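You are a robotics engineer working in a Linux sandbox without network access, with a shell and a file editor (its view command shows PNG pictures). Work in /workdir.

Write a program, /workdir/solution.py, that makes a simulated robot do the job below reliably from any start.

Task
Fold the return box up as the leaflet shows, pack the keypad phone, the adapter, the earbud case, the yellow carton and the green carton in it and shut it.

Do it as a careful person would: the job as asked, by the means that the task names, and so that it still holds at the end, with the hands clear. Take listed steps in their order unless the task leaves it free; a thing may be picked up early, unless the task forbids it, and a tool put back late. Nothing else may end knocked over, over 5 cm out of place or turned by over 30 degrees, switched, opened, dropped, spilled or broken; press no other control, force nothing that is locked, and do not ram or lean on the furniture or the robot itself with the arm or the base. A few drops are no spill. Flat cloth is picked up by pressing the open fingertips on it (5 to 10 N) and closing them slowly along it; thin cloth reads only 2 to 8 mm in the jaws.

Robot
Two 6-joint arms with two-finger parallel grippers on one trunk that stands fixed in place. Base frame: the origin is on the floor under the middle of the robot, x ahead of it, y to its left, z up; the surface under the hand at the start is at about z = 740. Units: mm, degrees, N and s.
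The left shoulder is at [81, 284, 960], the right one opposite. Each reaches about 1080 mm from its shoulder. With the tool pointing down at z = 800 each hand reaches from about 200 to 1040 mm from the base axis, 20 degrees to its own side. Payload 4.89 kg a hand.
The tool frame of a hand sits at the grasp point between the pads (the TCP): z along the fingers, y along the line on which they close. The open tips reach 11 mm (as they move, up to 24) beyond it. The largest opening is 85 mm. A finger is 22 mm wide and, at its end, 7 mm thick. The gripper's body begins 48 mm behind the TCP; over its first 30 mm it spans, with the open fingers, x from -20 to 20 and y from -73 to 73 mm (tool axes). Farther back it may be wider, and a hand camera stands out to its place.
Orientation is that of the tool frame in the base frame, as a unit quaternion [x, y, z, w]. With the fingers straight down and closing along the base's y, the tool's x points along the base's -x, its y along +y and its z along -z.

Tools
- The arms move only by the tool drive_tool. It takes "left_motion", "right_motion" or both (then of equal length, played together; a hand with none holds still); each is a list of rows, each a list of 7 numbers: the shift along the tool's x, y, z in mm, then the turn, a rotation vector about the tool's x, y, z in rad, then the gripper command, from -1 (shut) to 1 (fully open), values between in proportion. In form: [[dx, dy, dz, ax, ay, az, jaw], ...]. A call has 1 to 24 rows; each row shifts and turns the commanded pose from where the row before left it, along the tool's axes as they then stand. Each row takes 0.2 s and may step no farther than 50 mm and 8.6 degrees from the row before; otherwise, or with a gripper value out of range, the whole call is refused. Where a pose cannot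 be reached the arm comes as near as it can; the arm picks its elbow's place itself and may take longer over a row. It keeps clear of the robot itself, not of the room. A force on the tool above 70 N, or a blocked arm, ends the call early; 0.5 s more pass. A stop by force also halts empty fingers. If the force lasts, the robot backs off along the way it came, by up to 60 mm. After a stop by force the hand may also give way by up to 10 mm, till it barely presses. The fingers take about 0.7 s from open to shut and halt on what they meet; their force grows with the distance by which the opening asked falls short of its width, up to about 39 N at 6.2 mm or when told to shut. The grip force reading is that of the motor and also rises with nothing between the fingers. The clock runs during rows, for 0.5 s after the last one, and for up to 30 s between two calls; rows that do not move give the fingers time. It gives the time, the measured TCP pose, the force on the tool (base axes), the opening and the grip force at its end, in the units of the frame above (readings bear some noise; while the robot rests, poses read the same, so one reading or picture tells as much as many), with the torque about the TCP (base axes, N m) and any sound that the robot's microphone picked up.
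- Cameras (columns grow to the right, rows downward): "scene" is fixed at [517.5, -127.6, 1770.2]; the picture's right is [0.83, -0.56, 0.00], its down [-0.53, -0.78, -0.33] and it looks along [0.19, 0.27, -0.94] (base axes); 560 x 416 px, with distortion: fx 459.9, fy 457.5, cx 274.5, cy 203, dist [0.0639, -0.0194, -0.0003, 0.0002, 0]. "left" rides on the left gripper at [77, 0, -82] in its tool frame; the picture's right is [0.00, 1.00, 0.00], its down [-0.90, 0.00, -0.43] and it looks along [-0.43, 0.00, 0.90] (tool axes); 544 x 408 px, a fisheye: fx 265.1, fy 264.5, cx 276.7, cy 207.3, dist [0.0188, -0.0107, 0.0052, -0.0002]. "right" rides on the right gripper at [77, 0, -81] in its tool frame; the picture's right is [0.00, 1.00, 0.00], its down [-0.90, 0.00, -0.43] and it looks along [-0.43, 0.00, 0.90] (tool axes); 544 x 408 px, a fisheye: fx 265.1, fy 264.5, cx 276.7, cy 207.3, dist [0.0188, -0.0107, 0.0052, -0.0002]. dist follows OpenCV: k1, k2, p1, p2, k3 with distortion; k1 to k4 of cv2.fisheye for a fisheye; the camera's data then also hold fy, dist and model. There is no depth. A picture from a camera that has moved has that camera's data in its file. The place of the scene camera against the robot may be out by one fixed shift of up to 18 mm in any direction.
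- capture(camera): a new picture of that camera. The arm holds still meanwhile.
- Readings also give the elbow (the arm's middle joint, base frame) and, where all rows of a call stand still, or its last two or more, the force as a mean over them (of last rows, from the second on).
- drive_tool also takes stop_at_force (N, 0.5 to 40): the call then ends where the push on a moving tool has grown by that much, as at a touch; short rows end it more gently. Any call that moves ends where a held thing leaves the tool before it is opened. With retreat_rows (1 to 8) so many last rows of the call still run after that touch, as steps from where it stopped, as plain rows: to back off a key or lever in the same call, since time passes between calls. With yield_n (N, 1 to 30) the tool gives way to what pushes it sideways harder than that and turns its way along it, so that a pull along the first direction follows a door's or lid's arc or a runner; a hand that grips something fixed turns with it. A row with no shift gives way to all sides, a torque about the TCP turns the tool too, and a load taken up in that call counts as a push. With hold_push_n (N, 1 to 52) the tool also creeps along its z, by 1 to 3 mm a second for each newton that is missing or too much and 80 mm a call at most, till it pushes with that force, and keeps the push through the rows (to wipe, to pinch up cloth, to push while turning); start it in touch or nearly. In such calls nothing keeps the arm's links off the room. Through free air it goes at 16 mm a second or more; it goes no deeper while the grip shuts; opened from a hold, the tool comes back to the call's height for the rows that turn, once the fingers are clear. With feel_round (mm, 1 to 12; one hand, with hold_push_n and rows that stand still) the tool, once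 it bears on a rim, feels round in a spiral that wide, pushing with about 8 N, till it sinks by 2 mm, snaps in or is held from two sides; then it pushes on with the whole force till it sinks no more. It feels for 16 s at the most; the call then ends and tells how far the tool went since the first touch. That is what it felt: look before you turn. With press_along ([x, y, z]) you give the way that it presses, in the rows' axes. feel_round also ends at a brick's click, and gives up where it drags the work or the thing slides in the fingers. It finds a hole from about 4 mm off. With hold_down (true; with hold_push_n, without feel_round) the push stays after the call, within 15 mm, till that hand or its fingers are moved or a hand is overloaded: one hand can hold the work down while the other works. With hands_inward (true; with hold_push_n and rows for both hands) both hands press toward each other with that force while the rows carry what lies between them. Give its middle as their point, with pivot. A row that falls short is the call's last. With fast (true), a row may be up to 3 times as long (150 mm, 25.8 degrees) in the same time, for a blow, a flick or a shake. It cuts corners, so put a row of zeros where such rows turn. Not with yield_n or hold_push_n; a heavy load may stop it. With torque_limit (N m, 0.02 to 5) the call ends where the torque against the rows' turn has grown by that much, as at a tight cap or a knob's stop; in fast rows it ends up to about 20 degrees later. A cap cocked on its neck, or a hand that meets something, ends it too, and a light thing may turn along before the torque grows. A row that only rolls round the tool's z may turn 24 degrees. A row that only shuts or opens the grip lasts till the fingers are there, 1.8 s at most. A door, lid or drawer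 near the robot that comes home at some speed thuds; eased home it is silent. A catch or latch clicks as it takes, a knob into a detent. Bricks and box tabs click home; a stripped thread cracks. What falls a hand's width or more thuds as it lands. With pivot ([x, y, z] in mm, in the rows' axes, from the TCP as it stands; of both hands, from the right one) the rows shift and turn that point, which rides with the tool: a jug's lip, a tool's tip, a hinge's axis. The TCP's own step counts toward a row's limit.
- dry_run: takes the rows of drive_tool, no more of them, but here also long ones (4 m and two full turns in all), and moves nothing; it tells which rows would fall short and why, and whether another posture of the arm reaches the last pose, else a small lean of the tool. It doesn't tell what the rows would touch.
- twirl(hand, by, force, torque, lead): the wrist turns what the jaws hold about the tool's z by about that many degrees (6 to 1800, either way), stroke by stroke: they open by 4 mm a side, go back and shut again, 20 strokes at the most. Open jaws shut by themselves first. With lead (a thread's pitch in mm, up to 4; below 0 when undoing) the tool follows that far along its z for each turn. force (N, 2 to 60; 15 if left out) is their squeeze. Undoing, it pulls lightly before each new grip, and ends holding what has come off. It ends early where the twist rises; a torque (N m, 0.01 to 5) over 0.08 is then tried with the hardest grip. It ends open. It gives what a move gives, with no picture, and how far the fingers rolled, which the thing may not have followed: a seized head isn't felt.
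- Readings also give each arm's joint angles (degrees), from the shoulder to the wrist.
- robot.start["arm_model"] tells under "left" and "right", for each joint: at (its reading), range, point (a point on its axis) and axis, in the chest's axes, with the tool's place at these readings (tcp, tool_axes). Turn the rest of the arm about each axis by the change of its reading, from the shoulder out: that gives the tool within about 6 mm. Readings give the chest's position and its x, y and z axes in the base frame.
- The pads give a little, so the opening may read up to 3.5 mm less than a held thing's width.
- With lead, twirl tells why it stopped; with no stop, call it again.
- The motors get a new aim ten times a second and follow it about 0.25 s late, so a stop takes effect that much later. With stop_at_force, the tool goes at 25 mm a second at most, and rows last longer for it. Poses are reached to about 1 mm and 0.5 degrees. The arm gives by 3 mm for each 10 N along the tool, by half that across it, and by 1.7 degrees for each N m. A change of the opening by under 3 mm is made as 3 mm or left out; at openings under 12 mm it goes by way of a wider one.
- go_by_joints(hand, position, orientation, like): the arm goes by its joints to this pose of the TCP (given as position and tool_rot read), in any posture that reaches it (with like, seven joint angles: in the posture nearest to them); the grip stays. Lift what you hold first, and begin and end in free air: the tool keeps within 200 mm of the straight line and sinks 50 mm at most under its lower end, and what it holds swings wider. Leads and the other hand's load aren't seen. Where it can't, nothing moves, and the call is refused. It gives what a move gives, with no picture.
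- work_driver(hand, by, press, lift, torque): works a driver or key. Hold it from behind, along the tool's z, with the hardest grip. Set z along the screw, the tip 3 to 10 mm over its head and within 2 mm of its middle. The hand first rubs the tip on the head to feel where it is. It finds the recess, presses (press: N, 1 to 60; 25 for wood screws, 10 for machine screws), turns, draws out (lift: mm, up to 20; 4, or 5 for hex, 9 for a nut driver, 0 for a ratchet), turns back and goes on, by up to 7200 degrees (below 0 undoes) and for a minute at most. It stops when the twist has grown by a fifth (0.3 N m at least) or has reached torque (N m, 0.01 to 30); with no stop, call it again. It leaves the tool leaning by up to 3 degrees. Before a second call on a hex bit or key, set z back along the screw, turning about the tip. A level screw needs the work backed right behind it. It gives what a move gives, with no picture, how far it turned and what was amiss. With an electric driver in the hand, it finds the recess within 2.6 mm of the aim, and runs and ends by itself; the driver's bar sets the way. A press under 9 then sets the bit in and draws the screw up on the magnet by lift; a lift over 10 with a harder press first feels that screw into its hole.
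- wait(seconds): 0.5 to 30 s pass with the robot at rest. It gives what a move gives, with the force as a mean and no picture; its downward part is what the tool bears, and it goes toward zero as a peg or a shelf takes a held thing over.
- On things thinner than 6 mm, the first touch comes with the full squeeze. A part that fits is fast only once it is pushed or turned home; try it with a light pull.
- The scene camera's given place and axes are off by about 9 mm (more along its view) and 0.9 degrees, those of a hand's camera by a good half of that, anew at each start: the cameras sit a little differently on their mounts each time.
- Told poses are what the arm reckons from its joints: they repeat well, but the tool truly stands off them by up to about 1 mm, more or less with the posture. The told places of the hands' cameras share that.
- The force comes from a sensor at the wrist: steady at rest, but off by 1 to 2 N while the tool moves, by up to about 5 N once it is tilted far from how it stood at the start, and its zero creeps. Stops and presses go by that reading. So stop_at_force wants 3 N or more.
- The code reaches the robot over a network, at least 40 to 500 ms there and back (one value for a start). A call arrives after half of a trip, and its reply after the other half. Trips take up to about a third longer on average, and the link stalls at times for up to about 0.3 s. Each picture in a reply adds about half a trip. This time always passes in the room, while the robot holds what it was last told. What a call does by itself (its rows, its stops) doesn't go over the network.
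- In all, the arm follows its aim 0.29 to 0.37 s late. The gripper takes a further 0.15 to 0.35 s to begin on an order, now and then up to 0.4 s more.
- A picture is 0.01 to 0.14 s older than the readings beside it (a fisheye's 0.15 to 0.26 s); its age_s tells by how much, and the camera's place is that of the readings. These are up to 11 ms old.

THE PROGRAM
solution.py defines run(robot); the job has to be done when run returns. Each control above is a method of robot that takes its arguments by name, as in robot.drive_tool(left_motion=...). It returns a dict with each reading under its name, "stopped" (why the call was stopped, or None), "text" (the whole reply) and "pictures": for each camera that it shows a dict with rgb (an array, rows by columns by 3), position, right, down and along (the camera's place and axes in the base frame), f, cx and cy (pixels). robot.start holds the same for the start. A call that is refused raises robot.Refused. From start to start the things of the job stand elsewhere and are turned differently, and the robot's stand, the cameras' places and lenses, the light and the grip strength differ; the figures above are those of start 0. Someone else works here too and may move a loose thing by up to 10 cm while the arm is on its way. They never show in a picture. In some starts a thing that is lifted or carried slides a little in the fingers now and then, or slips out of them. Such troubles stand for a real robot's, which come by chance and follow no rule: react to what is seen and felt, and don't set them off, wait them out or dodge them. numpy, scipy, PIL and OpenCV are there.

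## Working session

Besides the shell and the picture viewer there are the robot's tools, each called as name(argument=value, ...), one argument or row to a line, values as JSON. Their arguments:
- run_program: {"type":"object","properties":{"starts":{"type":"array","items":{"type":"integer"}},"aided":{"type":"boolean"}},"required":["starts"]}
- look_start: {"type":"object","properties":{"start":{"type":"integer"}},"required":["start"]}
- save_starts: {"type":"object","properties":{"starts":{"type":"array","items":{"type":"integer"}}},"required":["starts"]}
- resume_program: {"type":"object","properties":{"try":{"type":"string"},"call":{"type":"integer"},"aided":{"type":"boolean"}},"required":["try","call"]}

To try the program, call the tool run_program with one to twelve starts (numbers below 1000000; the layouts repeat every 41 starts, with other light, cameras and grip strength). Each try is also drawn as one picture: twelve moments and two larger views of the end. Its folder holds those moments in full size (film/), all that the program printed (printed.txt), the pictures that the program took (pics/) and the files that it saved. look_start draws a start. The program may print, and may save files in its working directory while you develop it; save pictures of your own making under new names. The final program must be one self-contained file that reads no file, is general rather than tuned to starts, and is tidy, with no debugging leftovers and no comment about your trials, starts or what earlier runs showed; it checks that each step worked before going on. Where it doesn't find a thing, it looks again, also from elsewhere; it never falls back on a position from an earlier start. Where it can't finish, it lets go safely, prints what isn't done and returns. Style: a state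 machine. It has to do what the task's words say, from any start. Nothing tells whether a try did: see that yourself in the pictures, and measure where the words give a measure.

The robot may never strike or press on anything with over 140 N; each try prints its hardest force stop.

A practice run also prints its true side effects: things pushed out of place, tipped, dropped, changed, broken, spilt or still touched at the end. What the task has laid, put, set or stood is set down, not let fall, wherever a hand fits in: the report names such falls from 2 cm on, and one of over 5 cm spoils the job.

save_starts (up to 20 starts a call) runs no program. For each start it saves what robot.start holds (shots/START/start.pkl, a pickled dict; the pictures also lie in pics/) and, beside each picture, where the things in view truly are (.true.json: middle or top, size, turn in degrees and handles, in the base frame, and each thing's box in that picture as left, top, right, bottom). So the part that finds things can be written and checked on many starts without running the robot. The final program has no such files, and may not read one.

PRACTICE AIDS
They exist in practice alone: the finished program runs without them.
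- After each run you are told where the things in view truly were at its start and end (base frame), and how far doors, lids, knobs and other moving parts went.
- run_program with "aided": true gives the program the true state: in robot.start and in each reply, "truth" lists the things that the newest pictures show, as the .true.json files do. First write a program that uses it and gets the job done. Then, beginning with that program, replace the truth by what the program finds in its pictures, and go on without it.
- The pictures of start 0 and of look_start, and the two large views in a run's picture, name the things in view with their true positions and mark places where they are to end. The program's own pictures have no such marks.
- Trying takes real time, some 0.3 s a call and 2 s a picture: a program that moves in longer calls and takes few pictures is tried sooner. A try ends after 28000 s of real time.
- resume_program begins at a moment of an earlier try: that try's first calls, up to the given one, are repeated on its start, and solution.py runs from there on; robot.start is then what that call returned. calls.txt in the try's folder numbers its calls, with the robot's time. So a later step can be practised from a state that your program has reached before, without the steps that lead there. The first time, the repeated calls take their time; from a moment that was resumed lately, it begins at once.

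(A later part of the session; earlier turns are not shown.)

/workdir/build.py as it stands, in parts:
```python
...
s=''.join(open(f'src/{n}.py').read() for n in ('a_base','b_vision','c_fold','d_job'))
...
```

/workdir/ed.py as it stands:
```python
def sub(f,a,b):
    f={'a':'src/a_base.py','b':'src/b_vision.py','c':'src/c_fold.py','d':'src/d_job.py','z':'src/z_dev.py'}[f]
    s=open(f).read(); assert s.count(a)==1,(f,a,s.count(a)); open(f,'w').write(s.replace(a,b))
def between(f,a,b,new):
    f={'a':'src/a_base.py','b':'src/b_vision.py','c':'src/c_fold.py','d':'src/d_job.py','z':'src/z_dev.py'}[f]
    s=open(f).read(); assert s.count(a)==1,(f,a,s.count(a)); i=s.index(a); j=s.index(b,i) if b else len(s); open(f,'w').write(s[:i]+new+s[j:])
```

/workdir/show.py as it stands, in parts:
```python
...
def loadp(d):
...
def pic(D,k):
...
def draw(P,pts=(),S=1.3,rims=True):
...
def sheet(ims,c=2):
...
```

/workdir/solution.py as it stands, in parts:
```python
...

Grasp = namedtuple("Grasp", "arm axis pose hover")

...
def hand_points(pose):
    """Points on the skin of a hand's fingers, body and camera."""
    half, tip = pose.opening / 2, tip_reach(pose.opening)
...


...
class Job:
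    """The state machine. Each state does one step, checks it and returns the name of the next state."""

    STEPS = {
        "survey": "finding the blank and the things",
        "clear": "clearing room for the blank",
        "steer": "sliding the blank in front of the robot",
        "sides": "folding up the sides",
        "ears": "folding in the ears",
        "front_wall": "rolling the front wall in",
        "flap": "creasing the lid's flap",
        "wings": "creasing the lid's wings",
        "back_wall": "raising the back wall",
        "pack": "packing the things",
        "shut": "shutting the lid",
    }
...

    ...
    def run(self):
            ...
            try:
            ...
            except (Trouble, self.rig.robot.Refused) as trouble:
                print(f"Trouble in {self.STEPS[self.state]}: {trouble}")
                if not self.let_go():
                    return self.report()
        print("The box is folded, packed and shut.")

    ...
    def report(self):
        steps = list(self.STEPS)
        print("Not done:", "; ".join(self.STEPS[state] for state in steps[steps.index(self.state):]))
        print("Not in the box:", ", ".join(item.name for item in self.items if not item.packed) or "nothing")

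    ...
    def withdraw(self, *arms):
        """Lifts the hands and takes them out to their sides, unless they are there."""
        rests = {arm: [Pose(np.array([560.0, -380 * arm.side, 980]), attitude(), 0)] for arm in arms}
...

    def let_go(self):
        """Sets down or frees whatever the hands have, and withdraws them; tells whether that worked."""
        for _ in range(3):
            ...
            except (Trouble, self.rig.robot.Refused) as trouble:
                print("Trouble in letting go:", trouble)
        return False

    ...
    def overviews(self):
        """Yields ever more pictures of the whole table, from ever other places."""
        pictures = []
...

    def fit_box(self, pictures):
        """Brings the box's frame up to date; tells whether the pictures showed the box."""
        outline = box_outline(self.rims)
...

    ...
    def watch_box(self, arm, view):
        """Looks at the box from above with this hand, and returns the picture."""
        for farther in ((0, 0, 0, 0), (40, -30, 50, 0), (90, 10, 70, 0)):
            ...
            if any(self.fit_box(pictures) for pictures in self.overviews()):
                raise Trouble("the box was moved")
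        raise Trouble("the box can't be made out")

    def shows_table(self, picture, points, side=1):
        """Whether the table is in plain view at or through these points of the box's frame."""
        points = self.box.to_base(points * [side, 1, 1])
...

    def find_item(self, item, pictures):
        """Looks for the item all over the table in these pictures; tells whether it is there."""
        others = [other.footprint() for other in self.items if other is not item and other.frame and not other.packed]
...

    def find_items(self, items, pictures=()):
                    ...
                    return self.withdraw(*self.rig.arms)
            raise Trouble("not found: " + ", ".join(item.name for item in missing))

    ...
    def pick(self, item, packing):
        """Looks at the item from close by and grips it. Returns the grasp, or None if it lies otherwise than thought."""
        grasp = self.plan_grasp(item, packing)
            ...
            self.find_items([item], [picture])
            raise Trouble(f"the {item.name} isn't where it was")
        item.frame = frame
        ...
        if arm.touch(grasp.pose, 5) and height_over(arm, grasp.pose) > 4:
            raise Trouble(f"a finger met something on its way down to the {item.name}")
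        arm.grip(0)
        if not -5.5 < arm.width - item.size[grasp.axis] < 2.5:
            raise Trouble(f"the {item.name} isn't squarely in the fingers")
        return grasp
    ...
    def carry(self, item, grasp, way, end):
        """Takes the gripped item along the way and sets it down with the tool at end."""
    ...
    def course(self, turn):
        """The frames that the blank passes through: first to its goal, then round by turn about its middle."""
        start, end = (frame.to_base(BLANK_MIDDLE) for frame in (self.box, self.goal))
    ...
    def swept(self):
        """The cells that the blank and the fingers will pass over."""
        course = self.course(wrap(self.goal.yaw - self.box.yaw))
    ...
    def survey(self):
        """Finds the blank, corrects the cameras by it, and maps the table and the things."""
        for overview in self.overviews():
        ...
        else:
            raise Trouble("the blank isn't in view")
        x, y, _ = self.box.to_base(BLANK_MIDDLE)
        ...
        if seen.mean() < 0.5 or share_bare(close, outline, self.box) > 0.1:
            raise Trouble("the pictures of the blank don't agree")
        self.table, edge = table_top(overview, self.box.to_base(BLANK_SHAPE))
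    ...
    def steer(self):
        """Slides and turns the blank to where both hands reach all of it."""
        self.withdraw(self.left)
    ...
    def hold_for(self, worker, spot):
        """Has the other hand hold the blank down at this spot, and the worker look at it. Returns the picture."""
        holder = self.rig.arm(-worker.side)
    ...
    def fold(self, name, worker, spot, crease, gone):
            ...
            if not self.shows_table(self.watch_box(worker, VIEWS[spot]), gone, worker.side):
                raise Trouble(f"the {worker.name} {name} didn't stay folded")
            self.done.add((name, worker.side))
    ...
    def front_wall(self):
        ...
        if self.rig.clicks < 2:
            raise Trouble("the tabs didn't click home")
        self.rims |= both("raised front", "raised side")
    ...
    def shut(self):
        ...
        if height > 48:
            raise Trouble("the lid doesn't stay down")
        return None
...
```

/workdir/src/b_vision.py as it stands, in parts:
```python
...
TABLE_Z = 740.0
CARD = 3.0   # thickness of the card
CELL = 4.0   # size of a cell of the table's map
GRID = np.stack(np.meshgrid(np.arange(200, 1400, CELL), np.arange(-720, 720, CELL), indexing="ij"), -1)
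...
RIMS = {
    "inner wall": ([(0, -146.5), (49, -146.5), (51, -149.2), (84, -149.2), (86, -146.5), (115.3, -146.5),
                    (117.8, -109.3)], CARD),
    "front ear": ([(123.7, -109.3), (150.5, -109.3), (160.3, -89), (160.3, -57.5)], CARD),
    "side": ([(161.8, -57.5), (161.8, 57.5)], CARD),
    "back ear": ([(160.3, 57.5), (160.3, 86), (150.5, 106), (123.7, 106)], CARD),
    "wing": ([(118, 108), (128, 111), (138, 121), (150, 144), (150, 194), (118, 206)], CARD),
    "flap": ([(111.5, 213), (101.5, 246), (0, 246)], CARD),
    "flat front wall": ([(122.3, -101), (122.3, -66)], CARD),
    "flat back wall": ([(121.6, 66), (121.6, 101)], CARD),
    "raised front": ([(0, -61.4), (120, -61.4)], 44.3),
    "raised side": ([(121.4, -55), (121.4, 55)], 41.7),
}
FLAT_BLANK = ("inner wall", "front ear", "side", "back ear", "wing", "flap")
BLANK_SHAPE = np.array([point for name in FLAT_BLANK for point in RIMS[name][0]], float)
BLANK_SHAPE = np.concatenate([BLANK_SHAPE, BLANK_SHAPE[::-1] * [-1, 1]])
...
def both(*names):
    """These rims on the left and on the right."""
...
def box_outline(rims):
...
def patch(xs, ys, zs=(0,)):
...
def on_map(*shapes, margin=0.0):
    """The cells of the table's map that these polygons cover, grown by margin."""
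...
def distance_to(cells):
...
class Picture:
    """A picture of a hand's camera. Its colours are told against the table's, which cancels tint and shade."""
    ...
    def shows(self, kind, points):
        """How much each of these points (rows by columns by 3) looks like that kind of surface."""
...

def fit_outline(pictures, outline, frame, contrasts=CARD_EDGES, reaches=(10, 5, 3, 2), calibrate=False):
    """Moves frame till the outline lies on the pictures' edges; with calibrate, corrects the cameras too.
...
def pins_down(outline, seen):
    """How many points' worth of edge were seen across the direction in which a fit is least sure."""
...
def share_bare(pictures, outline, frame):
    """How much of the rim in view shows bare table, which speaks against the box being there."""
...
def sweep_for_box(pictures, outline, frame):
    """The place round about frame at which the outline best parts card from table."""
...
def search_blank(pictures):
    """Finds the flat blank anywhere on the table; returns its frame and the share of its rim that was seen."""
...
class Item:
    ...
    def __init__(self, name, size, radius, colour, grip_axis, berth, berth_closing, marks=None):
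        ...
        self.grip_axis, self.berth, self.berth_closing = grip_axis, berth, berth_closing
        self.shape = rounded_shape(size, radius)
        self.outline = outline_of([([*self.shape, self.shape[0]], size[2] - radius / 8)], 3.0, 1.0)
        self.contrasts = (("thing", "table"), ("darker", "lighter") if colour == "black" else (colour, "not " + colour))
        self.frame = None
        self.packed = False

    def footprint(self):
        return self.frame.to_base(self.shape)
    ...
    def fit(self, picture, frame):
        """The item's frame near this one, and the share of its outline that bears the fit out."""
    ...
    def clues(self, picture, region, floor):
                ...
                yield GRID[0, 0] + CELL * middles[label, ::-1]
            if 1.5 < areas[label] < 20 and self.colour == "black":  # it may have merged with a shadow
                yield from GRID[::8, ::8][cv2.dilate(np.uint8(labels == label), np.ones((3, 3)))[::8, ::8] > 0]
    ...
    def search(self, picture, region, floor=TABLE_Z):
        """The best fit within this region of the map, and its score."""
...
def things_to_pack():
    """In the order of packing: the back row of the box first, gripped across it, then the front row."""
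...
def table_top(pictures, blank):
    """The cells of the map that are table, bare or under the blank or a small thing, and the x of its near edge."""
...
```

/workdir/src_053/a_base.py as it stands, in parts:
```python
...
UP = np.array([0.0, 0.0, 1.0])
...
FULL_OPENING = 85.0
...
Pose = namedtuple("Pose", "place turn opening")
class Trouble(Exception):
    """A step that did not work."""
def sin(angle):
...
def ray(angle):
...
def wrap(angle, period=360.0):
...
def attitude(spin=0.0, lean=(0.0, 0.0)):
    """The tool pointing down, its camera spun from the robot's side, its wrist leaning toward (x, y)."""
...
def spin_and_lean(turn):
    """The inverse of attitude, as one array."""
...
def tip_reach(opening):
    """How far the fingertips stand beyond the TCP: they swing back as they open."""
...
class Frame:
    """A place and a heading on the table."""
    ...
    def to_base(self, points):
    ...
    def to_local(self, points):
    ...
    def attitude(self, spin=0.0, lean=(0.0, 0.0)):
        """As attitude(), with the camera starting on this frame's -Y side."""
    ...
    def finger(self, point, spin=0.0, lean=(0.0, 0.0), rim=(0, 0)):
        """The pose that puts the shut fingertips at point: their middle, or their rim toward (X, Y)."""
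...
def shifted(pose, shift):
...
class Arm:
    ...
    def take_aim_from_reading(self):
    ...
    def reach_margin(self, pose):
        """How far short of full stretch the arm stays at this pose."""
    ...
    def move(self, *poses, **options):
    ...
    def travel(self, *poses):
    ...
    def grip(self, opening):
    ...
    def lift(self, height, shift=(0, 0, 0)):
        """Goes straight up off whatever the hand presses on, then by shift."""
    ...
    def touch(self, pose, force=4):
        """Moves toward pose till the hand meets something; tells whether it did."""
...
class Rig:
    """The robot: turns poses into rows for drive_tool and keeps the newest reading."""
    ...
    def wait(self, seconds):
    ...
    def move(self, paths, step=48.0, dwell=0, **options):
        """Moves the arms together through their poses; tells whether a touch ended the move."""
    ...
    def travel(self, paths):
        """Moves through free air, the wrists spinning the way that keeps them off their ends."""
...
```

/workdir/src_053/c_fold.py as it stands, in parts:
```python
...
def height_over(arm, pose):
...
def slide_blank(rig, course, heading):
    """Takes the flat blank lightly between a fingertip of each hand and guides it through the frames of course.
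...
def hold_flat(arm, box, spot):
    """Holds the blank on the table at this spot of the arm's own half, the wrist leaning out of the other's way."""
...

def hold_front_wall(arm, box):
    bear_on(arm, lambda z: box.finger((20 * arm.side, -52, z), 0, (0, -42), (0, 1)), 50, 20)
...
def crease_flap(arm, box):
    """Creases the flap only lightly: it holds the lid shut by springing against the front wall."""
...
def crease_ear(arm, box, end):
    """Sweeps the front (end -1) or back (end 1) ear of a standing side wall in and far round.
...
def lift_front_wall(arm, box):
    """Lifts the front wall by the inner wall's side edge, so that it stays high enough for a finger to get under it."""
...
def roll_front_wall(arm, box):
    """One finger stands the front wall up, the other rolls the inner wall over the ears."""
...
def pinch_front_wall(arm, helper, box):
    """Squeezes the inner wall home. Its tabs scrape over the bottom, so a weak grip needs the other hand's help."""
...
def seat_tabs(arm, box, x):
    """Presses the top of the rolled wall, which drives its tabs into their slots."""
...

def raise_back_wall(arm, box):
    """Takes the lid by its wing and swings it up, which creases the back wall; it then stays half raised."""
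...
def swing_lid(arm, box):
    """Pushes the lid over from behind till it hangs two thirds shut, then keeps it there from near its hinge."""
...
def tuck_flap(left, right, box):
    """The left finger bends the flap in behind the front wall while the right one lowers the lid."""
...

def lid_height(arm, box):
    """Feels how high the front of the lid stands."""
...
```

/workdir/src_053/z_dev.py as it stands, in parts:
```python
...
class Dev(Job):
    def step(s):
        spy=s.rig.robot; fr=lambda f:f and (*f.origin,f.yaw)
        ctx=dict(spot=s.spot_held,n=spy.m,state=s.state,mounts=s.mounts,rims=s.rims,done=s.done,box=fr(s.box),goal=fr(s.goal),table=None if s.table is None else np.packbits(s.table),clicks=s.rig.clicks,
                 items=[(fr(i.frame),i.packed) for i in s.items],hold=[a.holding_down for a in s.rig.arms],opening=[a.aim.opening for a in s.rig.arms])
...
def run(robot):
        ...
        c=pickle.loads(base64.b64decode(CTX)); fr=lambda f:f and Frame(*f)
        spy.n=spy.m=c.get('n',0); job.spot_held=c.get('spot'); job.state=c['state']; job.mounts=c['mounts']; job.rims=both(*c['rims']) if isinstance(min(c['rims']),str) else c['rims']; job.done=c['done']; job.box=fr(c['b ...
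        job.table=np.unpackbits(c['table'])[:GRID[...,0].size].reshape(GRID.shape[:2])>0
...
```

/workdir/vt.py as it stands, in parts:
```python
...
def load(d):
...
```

```bash
cd /workdir && cat > src/d_job.py <<'E'


# --------------------------------------------------------------------------------------------- the job

BLANK_MIDDLE = (0, 48)
WORK_ZONE = np.array([(135, -180), (200, -110), (200, 200), (135, 280),  # where the fingers work on the box
                      (-135, 280), (-200, 200), (-200, -110), (-135, -180)])
TRAY = np.array([(-124, -63), (124, -63), (124, 62), (-124, 62)])
ON_BOTTOM, ON_LID = (52, 10), (20, 160)  # where a hand holds the blank down
VIEWS = {ON_BOTTOM: (80, 10, 180, 0), ON_LID: (80, 60, 200, -14)}  # the other fingertips' X, Y, z and lean
OVER_TRAY = (0, 40, 200, 0)

# The right half of the box as blocks: from X, to X, from Y, to Y and height.
FLAT_BLOCKS = ((0, 162, -110, 110, 4), (0, 150, -150, 246, 4))
OPEN_BLOCKS = ((119.5, 128, -63, 60, 43), (0, 124, -63, -51.5, 46), (82, 124, 55, 64, 43), (100, 126, 85, 195, 150),
               (0, 122, 62, 80, 22), (0, 122, 80, 105, 47), (0, 122, 105, 130, 72), (0, 122, 130, 195, 150))

STEER_SLANT = 52.0   # how far the line between the hands may turn from the base's y
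GRIP_HEIGHT = 4.5    # of the fingertips over the foot of a gripped thing
CARRY_HEIGHT = 49.0  # of a thing's foot over the table as it passes over the walls

Grasp = namedtuple("Grasp", "arm axis pose hover")
Block = namedtuple("Block", "frame low high")


def hand_points(pose):
    """Points on the skin of a hand's fingers, body and camera."""
    half, tip = pose.opening / 2, tip_reach(pose.opening)
    parts = [patch((-11, 0, 11), (-half - wide, half + wide), (tip - back,))
             for back, wide in ((0, 0), (0, 8), (15, 11), (25, 16), (35, 22))]
    parts += [patch((-20, 20), range(-72, 73, 24), (-48,)), patch((55, 77, 100), (-25, 0, 25), (-62, -100))]
    return pose.place + pose.turn.apply(np.concatenate(parts, 1)[0])


def swept_by_hand(poses):
    """Points that the hand passes through on its way through these poses."""
    return np.concatenate([hand_points(pose._replace(place=place)) for leg in zip(poses, poses[1:]) for pose in leg
                           for place in np.linspace(leg[0].place, leg[1].place, 12)])


def box_blocks(frame, halves, spare=0.0):
    return [Block(frame, (min(x0 * side, x1 * side) - spare, y0 - spare, -np.inf),
                  (max(x0 * side, x1 * side) + spare, y1 + spare, height))
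            for x0, x1, y0, y1, height in halves for side in (-1, 1)]


def strikes(points, block):
    local = block.frame.to_local(points)
    return ((local > block.low) & (local < block.high)).all(1).any()


def cells_of(points):
    cells = np.round((points[:, :2] - GRID[0, 0]) / CELL).astype(int)
    return tuple(np.clip(cells, 0, np.array(GRID.shape[:2]) - 1).T)


class Job:
    """The state machine. Each state does one step, checks it and returns the name of the next state."""

    STEPS = {
        "survey": "finding the blank and the things",
        "regroup": "looking the table over again",
        "clear": "clearing room for the blank",
        "steer": "sliding the blank in front of the robot",
        "sides": "folding up the sides",
        "ears": "folding in the ears",
        "front_wall": "rolling the front wall in",
        "flap": "creasing the lid's flap",
        "wings": "creasing the lid's wings",
        "back_wall": "raising the back wall",
        "pack": "packing the things",
        "shut": "shutting the lid",
    }
    WORK_ON_BLANK = ("steer", "sides", "ears", "front_wall", "flap", "wings", "back_wall")
    VISITS_ALLOWED = Counter(regroup=4, clear=30, steer=8, pack=30) + Counter(dict.fromkeys(STEPS, 5))

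    def __init__(self, robot):
        self.rig = Rig(robot)
        self.left, self.right = self.rig.arms
        self.mounts = {arm.name: np.zeros(6) for arm in self.rig.arms}
        self.items = things_to_pack()
        self.rims = both(*FLAT_BLANK, "flat front wall", "flat back wall")  # those that show against the table
        self.done = set()  # the folds made so far
        self.box = self.goal = self.table = self.spot_held = None
        self.state, self.state_after_clearing = "survey", "steer"

    def run(self):
        visits = Counter()
        while self.state:
            visits[self.state] += 1
            if visits[self.state] > self.VISITS_ALLOWED[self.state]:
                self.let_go()
                return self.report()
            try:
                self.state = self.step()
            except (Trouble, self.rig.robot.Refused) as trouble:
                print(f"Trouble in {self.STEPS[self.state]}: {trouble}")
                if not self.let_go():
                    return self.report()
                if self.state in self.WORK_ON_BLANK:
                    self.state, self.state_after_clearing = "regroup", "steer" if self.lies_flat() else self.state
        print("The box is folded, packed and shut.")

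    def step(self):
        return getattr(self, self.state)()

    def report(self):
        steps = list(self.STEPS)
        first = self.state_after_clearing if self.state in ("regroup", "clear") else self.state
        print("Not done:", "; ".join(self.STEPS[state] for state in steps[steps.index(first):] if state != "regroup"))
        print("Not in the box:", ", ".join(item.name for item in self.items if not item.packed) or "nothing")

    def lies_flat(self):
        return both("side") <= self.rims

    # Hands

    def withdraw(self, *arms):
        """Lifts the hands and takes them out to their sides, unless they are there."""
        rests = {arm: [Pose(np.array([560.0, -380 * arm.side, 980]), attitude(), 0)] for arm in arms}
        rests = {arm: path for arm, path in rests.items() if np.linalg.norm(arm.aim.place - path[0].place) > 5}
        for arm in rests:
            if arm.holding_down or arm.aim.place[2] < TABLE_Z + 100:
                arm.lift(max(TABLE_Z + 105 - arm.pose.place[2], 20))
            if arm.aim.place[2] < TABLE_Z + 180:
                x, y, _ = arm.aim.place
                arm.travel(arm.aim._replace(place=np.array([min(x, 850), y, TABLE_Z + 185])))
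        if rests:
            self.rig.travel(rests)

    def let_go(self):
        """Sets down or frees whatever the hands have, and withdraws them; tells whether that worked."""
        for _ in range(3):
            try:
                self.rig.wait(1)
                for arm in sorted(self.rig.arms, key=lambda arm: arm.holding_down):
                    arm.take_aim_from_reading()
                    item, arm.load = arm.load, None
                    if item:
                        item.frame = Frame(*arm.aim.place[:2], TABLE_Z, item.frame.yaw)
                    if arm.aim.opening == 0 and arm.width > 1:
                        if item and arm.width > 14:
                            arm.touch(shifted(arm.aim, UP * min(TABLE_Z + 22 - arm.aim.place[2], -1)))
                        arm.grip(min(arm.width + 12, FULL_OPENING))
                    self.withdraw(arm)
                return True
            except (Trouble, self.rig.robot.Refused) as trouble:
                print("Trouble in letting go:", trouble)
        return False

    # Eyes

    def look(self, *arms):
        self.rig.wait(0.5)
        return [Picture(self.rig.robot.capture(camera=arm.name)["pictures"][arm.name], self.mounts[arm.name])
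                for arm in arms]

    def overviews(self):
        """Yields ever more pictures of the whole table, from ever other places."""
        pictures = []
        for views in (((620, 250, 1080, 0, 0), (760, 270, 1050, 0, -24)),
                      ((600, 330, 1020, 70, 0), (780, 330, 1000, 70, -10)),
                      ((520, 170, 1100, 0, -15), (700, 400, 1000, -40, -20))):
            for x, y, z, spin, lean in views:
                self.rig.travel({arm: [Pose(np.array([x, -y * arm.side, z], float),
                                            attitude(spin * arm.side, (lean, 0)), 0)] for arm in self.rig.arms})
                pictures += self.look(*self.rig.arms)
            yield pictures

    def fit_box(self, pictures):
        """Brings the box's frame up to date; tells whether the pictures showed the box."""
        outline = box_outline(self.rims)
        for guess in (lambda: self.box, lambda: sweep_for_box(pictures, outline, self.box)):
            frame, seen = fit_outline(pictures, outline, guess())
            if pins_down(outline, seen) > 6 and share_bare(pictures, outline, frame) < 0.1:
                self.box = frame
                return True
        return False

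    def viewpoint(self, arm, view):
        x, y, z, lean = view
        squared = Frame(*self.box.to_base(BLANK_MIDDLE), self.goal.yaw)
        return squared.finger((x * arm.side, y - BLANK_MIDDLE[1], z), 0, (0, lean))

    def watch_box(self, arm, view):
        """Looks at the box from above with this hand, and returns the picture."""
        for farther in ((0, 0, 0, 0), (40, -30, 50, 0), (90, 10, 70, 0)):
            arm.travel(*self.way_over_lid(arm.aim, self.viewpoint(arm, np.add(view, farther))))
            pictures = self.look(arm)
            if self.fit_box(pictures):
                return pictures[0]
        if not any(other.holding_down for other in self.rig.arms):
            self.withdraw(arm)
            if any(self.fit_box(pictures) for pictures in self.overviews()):
                raise Trouble("the box was moved")
        raise Trouble("the box can't be made out")

    def shows_table(self, picture, points, side=1):
        """Whether the table is in plain view at or through these points of the box's frame."""
        points = self.box.to_base(points * [side, 1, 1])
        table, card = (picture.shows(kind, points).mean() for kind in ("table", "card"))
        return table > 0.4 and card < 0.15

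    def around(self, item, region):
        """The region without the other items, in whose dark parts a black item might be seen by mistake."""
        others = [other.footprint() for other in self.items if other is not item and other.frame]
        return region & ~on_map(*others, margin=12) if item.colour == "black" else region

    def find_item(self, item, pictures):
        """Looks for the item all over the table in these pictures; tells whether it is there."""
        fits = [(*item.search(picture, self.around(item, self.table)), picture) for picture in pictures]
        fits = [(score - np.linalg.norm(picture.place - frame.origin) / 2500, frame)
                for frame, score, picture in fits if score > (0.62 if item.colour == "black" else 0.3)]
        if fits:
            item.frame = max(fits, key=lambda fit: fit[0])[1]
        return bool(fits)

    def find_items(self, items, pictures=()):
        missing = [item for item in items if not self.find_item(item, pictures)]
        if missing:
            self.withdraw(*self.rig.arms)
            for pictures in self.overviews():
                missing = [item for item in missing if not self.find_item(item, pictures)]
                if not missing:
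                    return self.withdraw(*self.rig.arms)
            raise Trouble("not found: " + ", ".join(item.name for item in missing))

    def in_tray(self, item, margin=0.0):
        return "back wall" in self.done and (abs(self.box.to_local(item.frame.origin)[:2]) < TRAY[2] + margin).all()

    def inspect(self, item, picture):
        """Finds an item that was set or has fallen in the tray, and notes whether it lies in its berth."""
        tray = on_map(self.box.to_base(TRAY))
        frame, score = item.search(picture, tray, TABLE_Z + CARD)
        if item.colour == "black" and score < 0.55 or item.packed and 0 < score < 0.5:
            return
        if not frame:
            item.packed = False
            return
        item.frame = frame
        across, along = self.box.to_local(frame.origin)[:2] - item.berth
        item.packed = abs(across) < 9 and abs(along) < 6 and abs(wrap(frame.yaw - self.box.yaw - item.berth_yaw, 180)) < 10
        beneath = on_map(*(other.footprint() for other in self.items if other.packed and other is not item))
        if not item.packed and beneath[cells_of(frame.origin[None])].all():
            item.frame = item.search(picture, tray, TABLE_Z + CARD + 17.5)[0] or frame

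    # Picking and placing

    def blocks(self, item, spare=None):
        """All that stands about the item. With spare, the box as it will stand for packing, grown by so much."""
        blocks = [Block(other.frame, (-other.size[0] / 2 - 3, -other.size[1] / 2 - 3, -np.inf), np.add(other.size, (6, 6, 20)) / 2
                        + UP * (other.size[2] / 2 - 10)) for other in self.items if other is not item]
        if self.lies_flat() and spare is None:
            return blocks + box_blocks(self.box, FLAT_BLOCKS)
        return blocks + box_blocks(self.goal if self.lies_flat() else self.box, OPEN_BLOCKS, spare or 0.0)

    def is_free(self, points, blocks):
        """Whether these points keep off the blocks and off whatever stands at the back of the table."""
        unknown = (~self.table[cells_of(points)] & (points[:, 0] > self.goal.origin[0]) & (abs(points[:, 1]) < 470)
                   & (points[:, 2] < TABLE_Z + 150))
        return not unknown.any() and not any(strikes(points, block) for block in blocks)

    def plan_grasp(self, item, frame, spare=None):
        """The best way to take the item if it lay at frame, or None.

        With spare it is to be packed: the tool must then be upright, and close as the berth needs it.
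        """
        blocks, options = self.blocks(item, spare), []
        tilts = (0, 10, -10, 18, -18, 26, -26, 32, -32) if spare is None else (0,)
        for arm, axis, flip, tilt, slack in product(self.rig.arms, (0, 1), (0, 180), tilts, (14, 9)):
            spin = wrap(frame.yaw + 90 * axis - 90 + flip)
            if item.size[axis] + 9 > FULL_OPENING or abs(spin) > 125 or spare is not None and axis != item.grip_axis:
                continue
            turn = attitude(spin, tilt * ray(spin))
            tips = frame.origin + UP * (GRIP_HEIGHT + 11 * abs(sin(tilt)))
            pose = Pose(tips - turn.apply(UP * tip_reach(item.size[axis])), turn, min(item.size[axis] + slack, FULL_OPENING))
            hover = shifted(pose, turn.apply([-20, 0, -85]))
            reach = min(arm.reach_margin(pose), arm.reach_margin(hover))
            if reach > 14 + (spare or 0) / 2:
                cost = (3 * abs(tilt) + abs(spin) / 10 + max(0, arm.side * frame.origin[1]) + max(0, 40 - reach)
                        + 20 * (axis != item.grip_axis) - 10 * slack)
                options.append((cost, Grasp(arm, axis, pose, hover)))
        return next((grasp for _, grasp in sorted(options, key=lambda option: option[0])
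                     if self.is_free(np.concatenate([hand_points(grasp.pose), hand_points(grasp.hover)]), blocks)), None)

    def way_over_lid(self, start, end):
        """The poses that take an empty hand to end without its brushing the raised lid."""
        lid = Block(self.box, (-140, 60, -np.inf), (140, 210, 165))
        if both("flat back wall") <= self.rims or not strikes(swept_by_hand([start, end]), lid):
            return [end]
        return [*(shifted(pose, UP * max(0, TABLE_Z + 190 - pose.place[2])) for pose in (start, end)), end]

    def way_round_box(self, item, start, end):
        """The poses that take a loaded hand to end at one height, round the raised lid if that is in the way."""
        ways = [[end]]
        for out in (215, 260):
            x = out * np.sign(self.box.to_local(start.place)[0])
            ways.append([*(start._replace(place=self.box.to_base((x, *self.box.to_local(pose.place)[1:])))
                           for pose in (start, end)), end])
        lid = [block for block in self.blocks(item) if block.high[2] > 100]
        room = max(item.size) - 30
        return next((way for way in ways if not any(
            strikes(swept_by_hand([pose._replace(opening=room) for pose in (start, *way)]), block) for block in lid)), ways[0])

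    def pick(self, item, spare=None):
        """Looks at the item from close by and grips it. Returns the grasp, or None if it lies otherwise than thought."""
        grasp = self.plan_grasp(item, item.frame, spare)
        arm, expected = grasp.arm, item.frame
        item.attempts += 1
        self.withdraw(self.rig.arm(-arm.side))
        arm.travel(*self.way_over_lid(arm.aim, grasp.hover))
        picture, = self.look(arm)
        frame, score = item.search(picture, on_map(item.footprint(), margin=40), expected.origin[2])
        if score < (0.3 if self.in_tray(item) and item.colour != "black" else 0.45):
            if not self.in_tray(item):
                self.find_items([item], [picture])
            raise Trouble(f"the {item.name} isn't where it was")
        item.frame = frame
        grasp = self.plan_grasp(item, frame, spare)
        if (not grasp or grasp.arm is not arm or np.linalg.norm(frame.origin - expected.origin) > 15
                or np.degrees((grasp.pose.turn * arm.aim.turn.inv()).magnitude()) > 30):
            return None
        arm.travel(shifted(grasp.pose, grasp.pose.turn.apply(-UP * (45 if self.in_tray(item) else 26))))
        if arm.touch(grasp.pose, 5) and height_over(arm, grasp.pose) > 4:
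            raise Trouble(f"a finger met something on its way down to the {item.name}")
        arm.grip(0)
        if not -5.5 < arm.width - item.size[grasp.axis] < 2.5:
            raise Trouble(f"the {item.name} isn't squarely in the fingers")
        arm.load, item.attempts = item, 0
        return grasp

    def parking_place(self, item, grasp):
        """The nearest spot out of the box's way from which the item in this grasp can be packed later on."""
        radius = np.hypot(*item.size[:2]) / 2
        others = on_map(*(other.footprint() for other in self.items if other is not item))
        room = np.minimum(distance_to(~self.table | others) - 26, distance_to(self.keep_clear()) - 6) - radius
        shoulder = np.array([60, -420 * grasp.arm.side])
        cost = (np.linalg.norm(GRID - item.frame.origin[:2], axis=-1) + 50 * np.maximum(0, -room)
                + 20 * np.maximum(0, np.linalg.norm(GRID - shoulder, axis=-1) - 860)
                + 20 * np.maximum(0, grasp.arm.side * GRID[..., 1]))
        spots = []
        for _ in range(30):
            spots.append(Frame(*GRID[np.unravel_index(cost.argmin(), cost.shape)], TABLE_Z, item.frame.yaw))
            end = shifted(grasp.pose, spots[-1].origin - item.frame.origin)
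            if self.is_free(hand_points(end), self.blocks(item)) and self.plan_grasp(item, spots[-1], spare=25):
                return spots[-1]
            cost[np.linalg.norm(GRID - spots[-1].origin[:2], axis=-1) < 20] = np.inf
        return spots[0]

    def park(self, item, grasp):
        """Sets the gripped item down on the table, out of the box's way."""
        spot = self.parking_place(item, grasp)
        end = shifted(grasp.pose, spot.origin - item.frame.origin)
        height = 30 if self.lies_flat() else CARRY_HEIGHT + 8 * self.in_tray(item)
        raised = shifted(grasp.pose, UP * (TABLE_Z + height - item.frame.origin[2]))
        carry(grasp.arm, [raised, *self.way_round_box(item, raised, shifted(end, UP * height))], end)
        item.frame = spot
        release(grasp.arm)

    def stow(self, item, grasp):
        """Takes the gripped item in over a side wall and sets it down in its berth."""
        spins = (-90, 90) if item.berth_closing else (0,)
        turn = min((self.box.attitude(spin) for spin in spins),
                   key=lambda turn: abs(spin_and_lean(turn)[0] - spin_and_lean(grasp.pose.turn)[0]))
        height = grasp.pose.place[2] - item.frame.origin[2]
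        side = np.sign(self.box.to_local(item.frame.origin)[0])
        raised = shifted(grasp.pose, UP * CARRY_HEIGHT)
        gate, over, end = (Pose(self.box.to_base((x, item.berth[1], height + z)), turn, 0) for x, z in (
            (215 * side, CARRY_HEIGHT), (item.berth[0], CARRY_HEIGHT), (item.berth[0], CARD)))
        is_down = carry(grasp.arm, [raised, *self.way_round_box(item, raised, gate), over], end)
        item.frame = Frame(*self.box.to_base((*item.berth, CARD)), self.box.yaw + item.berth_yaw)
        if is_down:
            release(grasp.arm)
            item.packed = True
        else:
            print(f"The {item.name} came down on something, and is taken out again.")
            self.park(item, grasp._replace(pose=end))

    def plan_drag(self, item, shift):
        """An arm and its fingertips' pose on the item's top for drawing it by shift, or None."""
        top = Frame(*item.frame.origin + UP * item.size[2], self.goal.yaw)
        blocks = self.blocks(item)
        for (outward, back), arm in product(((0, 0), (20, 0), (0, -25), (25, -25)),
                                            sorted(self.rig.arms, key=lambda arm: arm.side * top.origin[1])):
            pose = top.finger((0, 0, 0), 0, (outward * arm.side, back), (np.sign(outward) * arm.side, np.sign(back)))
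            way = [shifted(pose, UP * 60), pose, shifted(pose, shift)]
            if min(map(arm.reach_margin, way)) > 14 and self.is_free(swept_by_hand(way), blocks):
                return arm, pose
        return None

    def drag(self, item):
        """Draws the item by its top to where the fingers can get round it; tells whether there is such a place."""
        rim = item.frame.to_base(np.column_stack([item.outline.points - 4 * item.outline.normals,
                                                  np.full(len(item.outline.points), 2.0)]))
        blocks = self.blocks(item)
        touching = [strikes(rim, block) for block in blocks]
        floor = UP * (TABLE_Z + CARD * self.in_tray(item) - item.frame.origin[2])
        for length, angle in product((25, 40, 60, 80, 110, 140), range(0, 360, 30)):
            shift = np.array([*length * ray(self.box.yaw + angle), 0])
            there = Frame(*item.frame.origin + shift + floor, item.frame.yaw)
            if (self.table[cells_of(rim + 1.3 * shift)].all() and self.is_free(rim + shift + floor, blocks)
                    and self.is_free(rim + shift / 2, [block for block, met in zip(blocks, touching) if not met])
                    and self.plan_grasp(item, there) and (plan := self.plan_drag(item, shift))):
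                arm, pose = plan
                self.withdraw(self.rig.arm(-arm.side))
                arm.travel(*self.way_over_lid(arm.aim, shifted(pose, UP * 60)))
                item.attempts = 0
                draw_along(arm, pose, shift)
                item.frame = there
                return True
        return False

    def fetch(self, item, to_pack):
        """Takes the item one step on: into the box if to_pack and it can be gripped for that, else to a better place."""
        if item.attempts < 4:
            for spare, put in ((0, self.stow), (None, self.park))[not to_pack:]:
                if self.plan_grasp(item, item.frame, spare):
                    grasp = self.pick(item, spare)
                    return grasp and put(item, grasp)
        if self.drag(item):
            return None
        item.attempts = 0
        if self.in_tray(item):
            print(f"The {item.name} can't be put straight, and stays where it lies in the box.")
            item.berth, item.berth_yaw = self.box.to_local(item.frame.origin)[:2], item.frame.yaw - self.box.yaw
            item.packed = True
            return None
        self.find_items([item])
        raise Trouble(f"there is no way to grip the {item.name}")

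    # Steering the blank

    def course(self, turn):
        """The frames that the blank passes through: first to its goal, then round by turn about its middle."""
        start, end = (frame.to_base(BLANK_MIDDLE) for frame in (self.box, self.goal))
        stations = [(middle, 0) for middle in np.linspace(start, end, 2 + int(np.linalg.norm(end - start) / 15))]
        stations += [(end, angle) for angle in np.linspace(0, turn, 2 + int(abs(turn) / 5))[1:]]
        return [Frame(*Frame(*middle, self.box.yaw + angle).to_base(np.negative(BLANK_MIDDLE)), self.box.yaw + angle)
                for middle, angle in stations]

    def keep_clear(self):
        """The cells that the blank and the fingers will pass over."""
        if not self.lies_flat():
            return on_map(self.box.to_base(WORK_ZONE))
        course = self.course(wrap(self.goal.yaw - self.box.yaw))
        return (on_map(*(frame.to_base(BLANK_SHAPE) for frame in course), margin=14)
                | on_map(*(frame.to_base(WORK_ZONE) for frame in (course[0], self.goal))))

    def in_way(self):
        keep_clear = self.keep_clear()
        return [item for item in self.items if (on_map(item.footprint()) & keep_clear).any()]

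    def at_goal(self):
        across, along, _ = self.goal.to_local(self.box.origin)
        return abs(across) < 15 and -12 < along < 8 and abs(wrap(self.box.yaw - self.goal.yaw)) < 4

    # Folding

    def hold_for(self, worker, spot):
        """Has the other hand hold the blank down at this spot, and the worker look at it."""
        holder = self.rig.arm(-worker.side)
        if not (holder.holding_down and self.spot_held == spot):
            if holder.holding_down:
                holder.lift(80)
            elif not worker.holding_down:
                self.withdraw(holder)
                self.watch_box(worker, VIEWS[spot])
                self.withdraw(worker)
            if worker.holding_down:
                worker.lift(80)
            worker.travel(self.viewpoint(worker, VIEWS[spot]))
            hold_flat(holder, self.box, spot)
            self.spot_held = spot
        held = self.box.to_base(spot)
        self.watch_box(worker, VIEWS[spot])
        if np.linalg.norm(self.box.to_base(spot) - held) > 15:
            raise Trouble("the blank was moved")

    def fold(self, name, worker, spot, crease, rims, gone):
        """Makes a fold unless it is made. It lifts these rims, and bares the table at or behind the points gone."""
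        if (name, worker.side) not in self.done:
            self.hold_for(worker, spot)
            self.rims -= set(product(rims, [worker.side]))
            crease(worker, self.box)
            if not self.shows_table(self.watch_box(worker, VIEWS[spot]), gone, worker.side):
                raise Trouble(f"the {worker.name} {name} didn't stay folded")
            self.done.add((name, worker.side))

    def hold_front_wall(self):
        self.withdraw(self.left)
        if self.right.holding_down:
            self.right.lift(100)
        self.watch_box(self.right, OVER_TRAY)
        self.right.travel(self.box.finger((110, 60, 200)))
        hold_front_wall(self.left, self.box)

    # States

    def survey(self):
        """Finds the blank, corrects the cameras by it, and maps the table and the things."""
        for overview in self.overviews():
            self.box, seen = search_blank(overview)
            if seen > 0.35:
                break
        else:
            raise Trouble("the blank isn't in view")
        x, y, _ = self.box.to_base(BLANK_MIDDLE)
        close = []
        for arm in self.rig.arms:
            self.withdraw(self.rig.arm(-arm.side))
            for out, height, spin in ((60, 260, 80), (20, 200, 0), (20, 280, -70)):
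                arm.travel(Pose(np.array([min(x - 50, 710), y / 2 - out * arm.side, TABLE_Z + height]),
                                attitude(spin * arm.side), 0))
                close += self.look(arm)
        self.withdraw(self.right)
        outline = box_outline(both(*FLAT_BLANK))
        self.box, seen = fit_outline(overview + close, outline, self.box, reaches=(14, 8, 4, 2, 2), calibrate=True)
        if seen.mean() < 0.5 or share_bare(close, outline, self.box) > 0.1:
            raise Trouble("the pictures of the blank don't agree")
        self.table, edge = table_top(overview, self.box.to_base(BLANK_SHAPE))
        behind = GRID[~self.table & (GRID[..., 0] > edge + 200) & (abs(GRID[..., 1]) < 160), 0].min(initial=np.inf)
        self.goal = Frame(max(edge + 75, min(max(edge + 95, 620), behind - 300)), 0, TABLE_Z, -90)
        self.find_items(self.items, overview + close)
        return "clear"

    def regroup(self):
        """After trouble with the blank: finds it and the things anew, since one of them may have been moved."""
        pictures = next((pictures for pictures in self.overviews() if self.fit_box(pictures)), None)
        if not pictures:
            raise Trouble("the box can't be made out")
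        self.withdraw(*self.rig.arms)
        self.find_items(self.items, pictures)
        return "clear"

    def clear(self):
        """Parks what lies in the blank's way, and what would be out of reach behind the raised lid."""
        items = self.in_way()
        if self.lies_flat():
            items += [item for item in self.items if not self.plan_grasp(item, item.frame, spare=15)]
        if not items:
            return self.state_after_clearing
        self.fetch(next((item for item in items if self.plan_grasp(item, item.frame)), items[0]), to_pack=False)
        return "clear"

    def steer(self):
        """Slides and turns the blank to where both hands reach all of it."""
        self.withdraw(self.left)
        picture = self.watch_box(self.right, OVER_TRAY)
        for item in self.items:
            self.find_item(item, [picture])
        if self.in_way():
            return "clear"
        if self.at_goal():
            return "sides"
        turn = wrap(self.goal.yaw - self.box.yaw)
        slants = {heading: wrap(heading - turn) for heading in range(0, 360, 90)}
        strokes = {heading: np.clip(turn, -STEER_SLANT - slant, STEER_SLANT - slant)
                   for heading, slant in slants.items() if abs(slant) <= STEER_SLANT}
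        heading = max(strokes, key=lambda heading: abs(strokes[heading]))
        course = self.course(strokes[heading])
        slide_blank(self.rig, course, heading)
        self.box = course[-1]
        return "steer"

    def sides(self):
        for arm in (self.right, self.left):
            self.fold("side", arm, ON_BOTTOM, crease_side, ("side", "front ear", "back ear"),
                      patch((140, 148, 156), range(-45, 46, 15)))
        return "ears"

    def ears(self):
        for arm, (name, end) in product((self.left, self.right), (("back ear", 1), ("front ear", -1))):
            self.fold(name, arm, ON_BOTTOM, lambda arm, box: crease_ear(arm, box, end), (),
                      patch((125, 127), end * np.arange(72, 89, 4), (32, 36)))
        return "front_wall"

    def front_wall(self):
        if self.rig.clicks < 2:
            self.hold_for(self.right, ON_BOTTOM)
            self.rims -= both("inner wall", "flat front wall")
            lift_front_wall(self.right, self.box)
            roll_front_wall(self.right, self.box)
            pinch_front_wall(self.right, self.left, self.box)
            if not self.left.holding_down:
                self.withdraw(self.left)
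        for x in (55, 75, 20):
            if self.rig.clicks < 2:
                seat_tabs(self.right, self.box, x)
        if self.rig.clicks < 2:
            raise Trouble("the tabs didn't click home")
        self.rims |= both("raised front", "raised side")
        self.watch_box(self.right, VIEWS[ON_BOTTOM])
        return "flap"

    def flap(self):
        self.hold_for(self.right, ON_LID)
        self.rims -= both("flap")
        crease_flap(self.right, self.box)
        return "wings"

    def wings(self):
        for arm in (self.right, self.left):
            self.fold("wing", arm, ON_LID, crease_wing, ("wing",), patch((136, 141, 146), range(150, 191, 10)))
        return "back_wall"

    def back_wall(self):
        self.hold_front_wall()
        self.rims -= both("flat back wall")
        raise_back_wall(self.right, self.box)
        self.withdraw(self.right)
        self.withdraw(self.left)
        if self.shows_table(self.watch_box(self.right, OVER_TRAY), patch((100, 105, 110), (140, 150, 160), (85,))):
            raise Trouble("the back wall didn't stay up")
        self.done.add("back wall")
        return "pack"

    def pack(self):
        """Looks into the box, then takes out what lies amiss there or packs the next item."""
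        arm = min(self.rig.arms, key=lambda arm: np.linalg.norm(arm.aim.place - self.box.origin))
        picture = self.watch_box(arm, OVER_TRAY)
        for item in self.items:
            if self.in_tray(item, margin=50):
                self.inspect(item, picture)
        loose = sorted((item for item in self.items if not item.packed),
                       key=lambda item: -item.frame.origin[2] * self.in_tray(item))
        if not loose:
            return "shut"
        self.fetch(loose[0], to_pack=not self.in_tray(loose[0]))
        return "pack"

    def shut(self):
        self.hold_front_wall()
        swing_lid(self.right, self.box)
        tuck_flap(self.left, self.right, self.box)
        self.withdraw(self.left)
        self.right.travel(self.box.finger((150, 40, 110), 0, (20, 0)))
        picture, = self.look(self.right)
        self.withdraw(self.right)
        if not self.shows_table(picture, patch((-117,), range(-45, -14, 5), (51, 53, 55))):
            raise Trouble("the lid doesn't stay down")
        return None


def run(robot):
    Job(robot).run()
E
python - <<'E'
from ed import *
between('c','def lid_height',None,'''def carry(arm, way, end):
    """Takes the load along the way and lowers it toward end; tells whether it got all the way down."""
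    width = arm.width
    for pose in way:
        arm.travel(pose._replace(opening=0))
        if arm.width < width - 6:
            raise Trouble(f"the {arm.load.name} slipped out of the fingers")
    arm.touch(shifted(end, -5 * UP)._replace(opening=0), 4)
    if arm.width < width - 6:
        raise Trouble(f"the {arm.load.name} slipped out of the fingers")
    return height_over(arm, end) < 9


def release(arm):
    arm.load = None
    arm.grip(min(arm.width + 10, FULL_OPENING))
    arm.move(shifted(arm.aim, UP * 30), shifted(arm.aim, UP * 85))


def draw_along(arm, pose, shift):
    """Sets the fingertips on a thing's top, at about this pose, and draws it by shift."""
    if not arm.touch(shifted(pose, -12 * UP), 3):
        raise Trouble("there is nothing under the fingertips")
    down = [float(value) for value in arm.aim.turn.inv().apply(-UP)]
    arm.move(*[arm.aim] * 5, shifted(arm.aim, shift), step=5, hold_push_n=5, press_along=down)
    arm.lift(70)
''')
sub('b','''        self.frame = None
        self.packed = False
''','''        self.frame = None
        self.packed = False
        self.attempts = 0  # at gripping it where it lies
''')
sub('b','''        self.shape = rounded_shape''','''        self.berth_yaw = berth_closing + 90 * grip_axis
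        self.shape = rounded_shape''')
sub('b','''            if 1.5 < areas[label] < 20 and self.colour == "black":  # it may have merged with a shadow''',
 '''            if areas[label] > 1.5 and self.colour == "black" and region.mean() < 0.03:  # it may lie in a shadow''')
sub('d','''        blocks = [Block(other.frame, (-other.size[0] / 2 - 3, -other.size[1] / 2 - 3, -np.inf), np.add(other.size, (6, 6, 20)) / 2
                        + UP * (other.size[2] / 2 - 10)) for other in self.items if other is not item]
''','''        blocks = [item_block(other) for other in self.items if other is not item]
''')
sub('d','''def strikes(''','''def item_block(item):
    half = np.array(item.size[:2]) / 2 + 3
    return Block(item.frame, (*-half, -np.inf), (*half, item.size[2]))


def strikes(''')
sub('z',"dict(spot=s.spot_held,","dict(after=s.state_after_clearing,spot=s.spot_held,")
sub('z',"job.state=c['state'];","job.state=c['state']; job.state_after_clearing=c.get('after','steer');")
E
cat build.py; python - <<'E'
from st import *
from show import *
# ear / back wall checks on saved pictures
def tc(P,pts,side):
    F=Frame(*P.meta['box']); O=box_outline(P.meta['rims']); F,_=fit_outline([P],O,F); q=F.to_base(pts*[side,1,1]); return '%.2f/%.2f'%(P.shows('table',q).mean(),P.shows('card',q).mean())
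for d in RUNS[-8:]:
    D=loadp(d); o=[]
    for k,p in enumerate(D['pics']):
        side=1 if p['hand']=='right' else -1
        if p['state'] in('ears','front_wall') and len(o)<3:
            P=pic(D,k); o.append(p['state'][:3]+' '+' '.join(tc(P,patch((125,127),e*np.arange(72,89,4),(32,36)),side) for e in(1,-1)))
    for st in ('back_wall','pack'):
        k=[k for k,p in enumerate(D['pics']) if p['state']==st][0]; o.append(st+' '+tc(pic(D,k),patch((100,105,110),(140,150,160),(85,)),1))
    print(d[5:],' | '.join(o))
E
```

```text
import sys,base64,glob
a=sys.argv[1:]
s=''.join(open(f'src/{n}.py').read() for n in ('a_base','b_vision','c_fold','d_job'))
if 'final' not in a:
    ctx=[x for x in a if x.endswith('.pkl')]
    s+=open('src/z_dev.py').read()+f"\nSTOP={[x[5:] for x in a if x.startswith('stop=')]!r}\nLAST={[x[5:] for x in a if x.startswith('last=')]!r}\nHALT={'halt' in a}\nCTX={base64.b64encode(open(ctx[0],'rb').read()) if ctx else None!r}\n"
    for x in a:
        if x.endswith('.py'): s+=open(x).read()
open('solution.py','w').write(s); compile(s,'solution.py','exec')
053_start12 ear 1.00/0.00 0.88/0.09 | ear 1.00/0.00 0.85/0.10 | fro 1.00/0.00 1.00/0.00 | back_wall 1.00/0.00 | pack 0.00/1.00
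053_start30 ear 1.00/0.00 0.86/0.10 | ear 1.00/0.00 0.89/0.07 | fro 1.00/0.00 1.00/0.00 | back_wall 1.00/0.00 | pack 0.00/1.00
053_start31 ear 1.00/0.00 0.88/0.09 | ear 1.00/0.00 0.73/0.20 | fro 1.00/0.00 1.00/0.00 | back_wall 1.00/0.00 | pack 0.00/1.00
053_start43 ear 1.00/0.00 0.60/0.31 | ear 1.00/0.00 0.26/0.28 | fro 1.00/0.00 0.84/0.00 | back_wall 1.00/0.00 | pack 0.00/1.00
053_start54 ear 1.00/0.00 0.91/0.04 | ear 1.00/0.00 0.86/0.10 | fro 1.00/0.00 1.00/0.00 | back_wall 1.00/0.00 | pack 0.00/1.00
053_start60 ear 1.00/0.00 0.83/0.12 | ear 1.00/0.00 0.63/0.13 | fro 1.00/0.00 1.00/0.00 | back_wall 1.00/0.00 | pack 0.00/0.67
053_start64 ear 1.00/0.00 0.78/0.17 | ear 1.00/0.00 0.77/0.05 | fro 1.00/0.00 1.00/0.00 | back_wall 1.00/0.00 | pack 0.00/1.00
053_start73 ear 1.00/0.00 0.80/0.15 | ear 1.00/0.00 0.82/0.11 | fro 1.00/0.00 1.00/0.00 | back_wall 1.00/0.00 | pack 0.00/1.00
```

```bash
cd /workdir && cat > t1.py <<'E'
from st import *
ims=[]
for d in ('053_start12','053_start43'):
    D=loadp(d)
    ks=[k for k,p in enumerate(D['pics']) if p['state'] in('ears','front_wall')][1:3]
    for k in ks:
        P=pic(D,k); print(d,k,{t['name'][11:]:t['now'] for t in P.meta['truth'] if 'now' in t and ('ear' in t['name'] or 'side' in t['name'])})
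        ims.append(draw(P,[patch((125,127),e*np.arange(72,89,4),(32,36)) for e in (1,-1)],S=2.4)[300:900,350:1050])
sheet(ims)
E
python t1.py
```

```text
053_start12 25 {'left back ear': 86.6, 'left side': 82.6, 'left front ear': 83.3}
pins 36.8 bare 0.00 seen 0.53 [ 0.23 -0.09] 0.18193407121827931
053_start12 26 {'left back ear': 86.6, 'left side': 82.6, 'left front ear': 83.3, 'right back ear': 87.2}
pins 37.7 bare 0.00 seen 0.53 [0.21 1.05] -0.10829639049403283
053_start43 20 {'left back ear': 87.4, 'left side': 83.0, 'left front ear': 83.8}
pins 37.1 bare 0.00 seen 0.48 [-0.73  0.76] 0.14308914360474034
053_start43 21 {'left back ear': 87.3, 'left side': 83.0, 'left front ear': 83.8, 'right back ear': 86.5}
pins 36.3 bare 0.00 seen 0.49 [0.56 0.56] -0.045466196236404244
```

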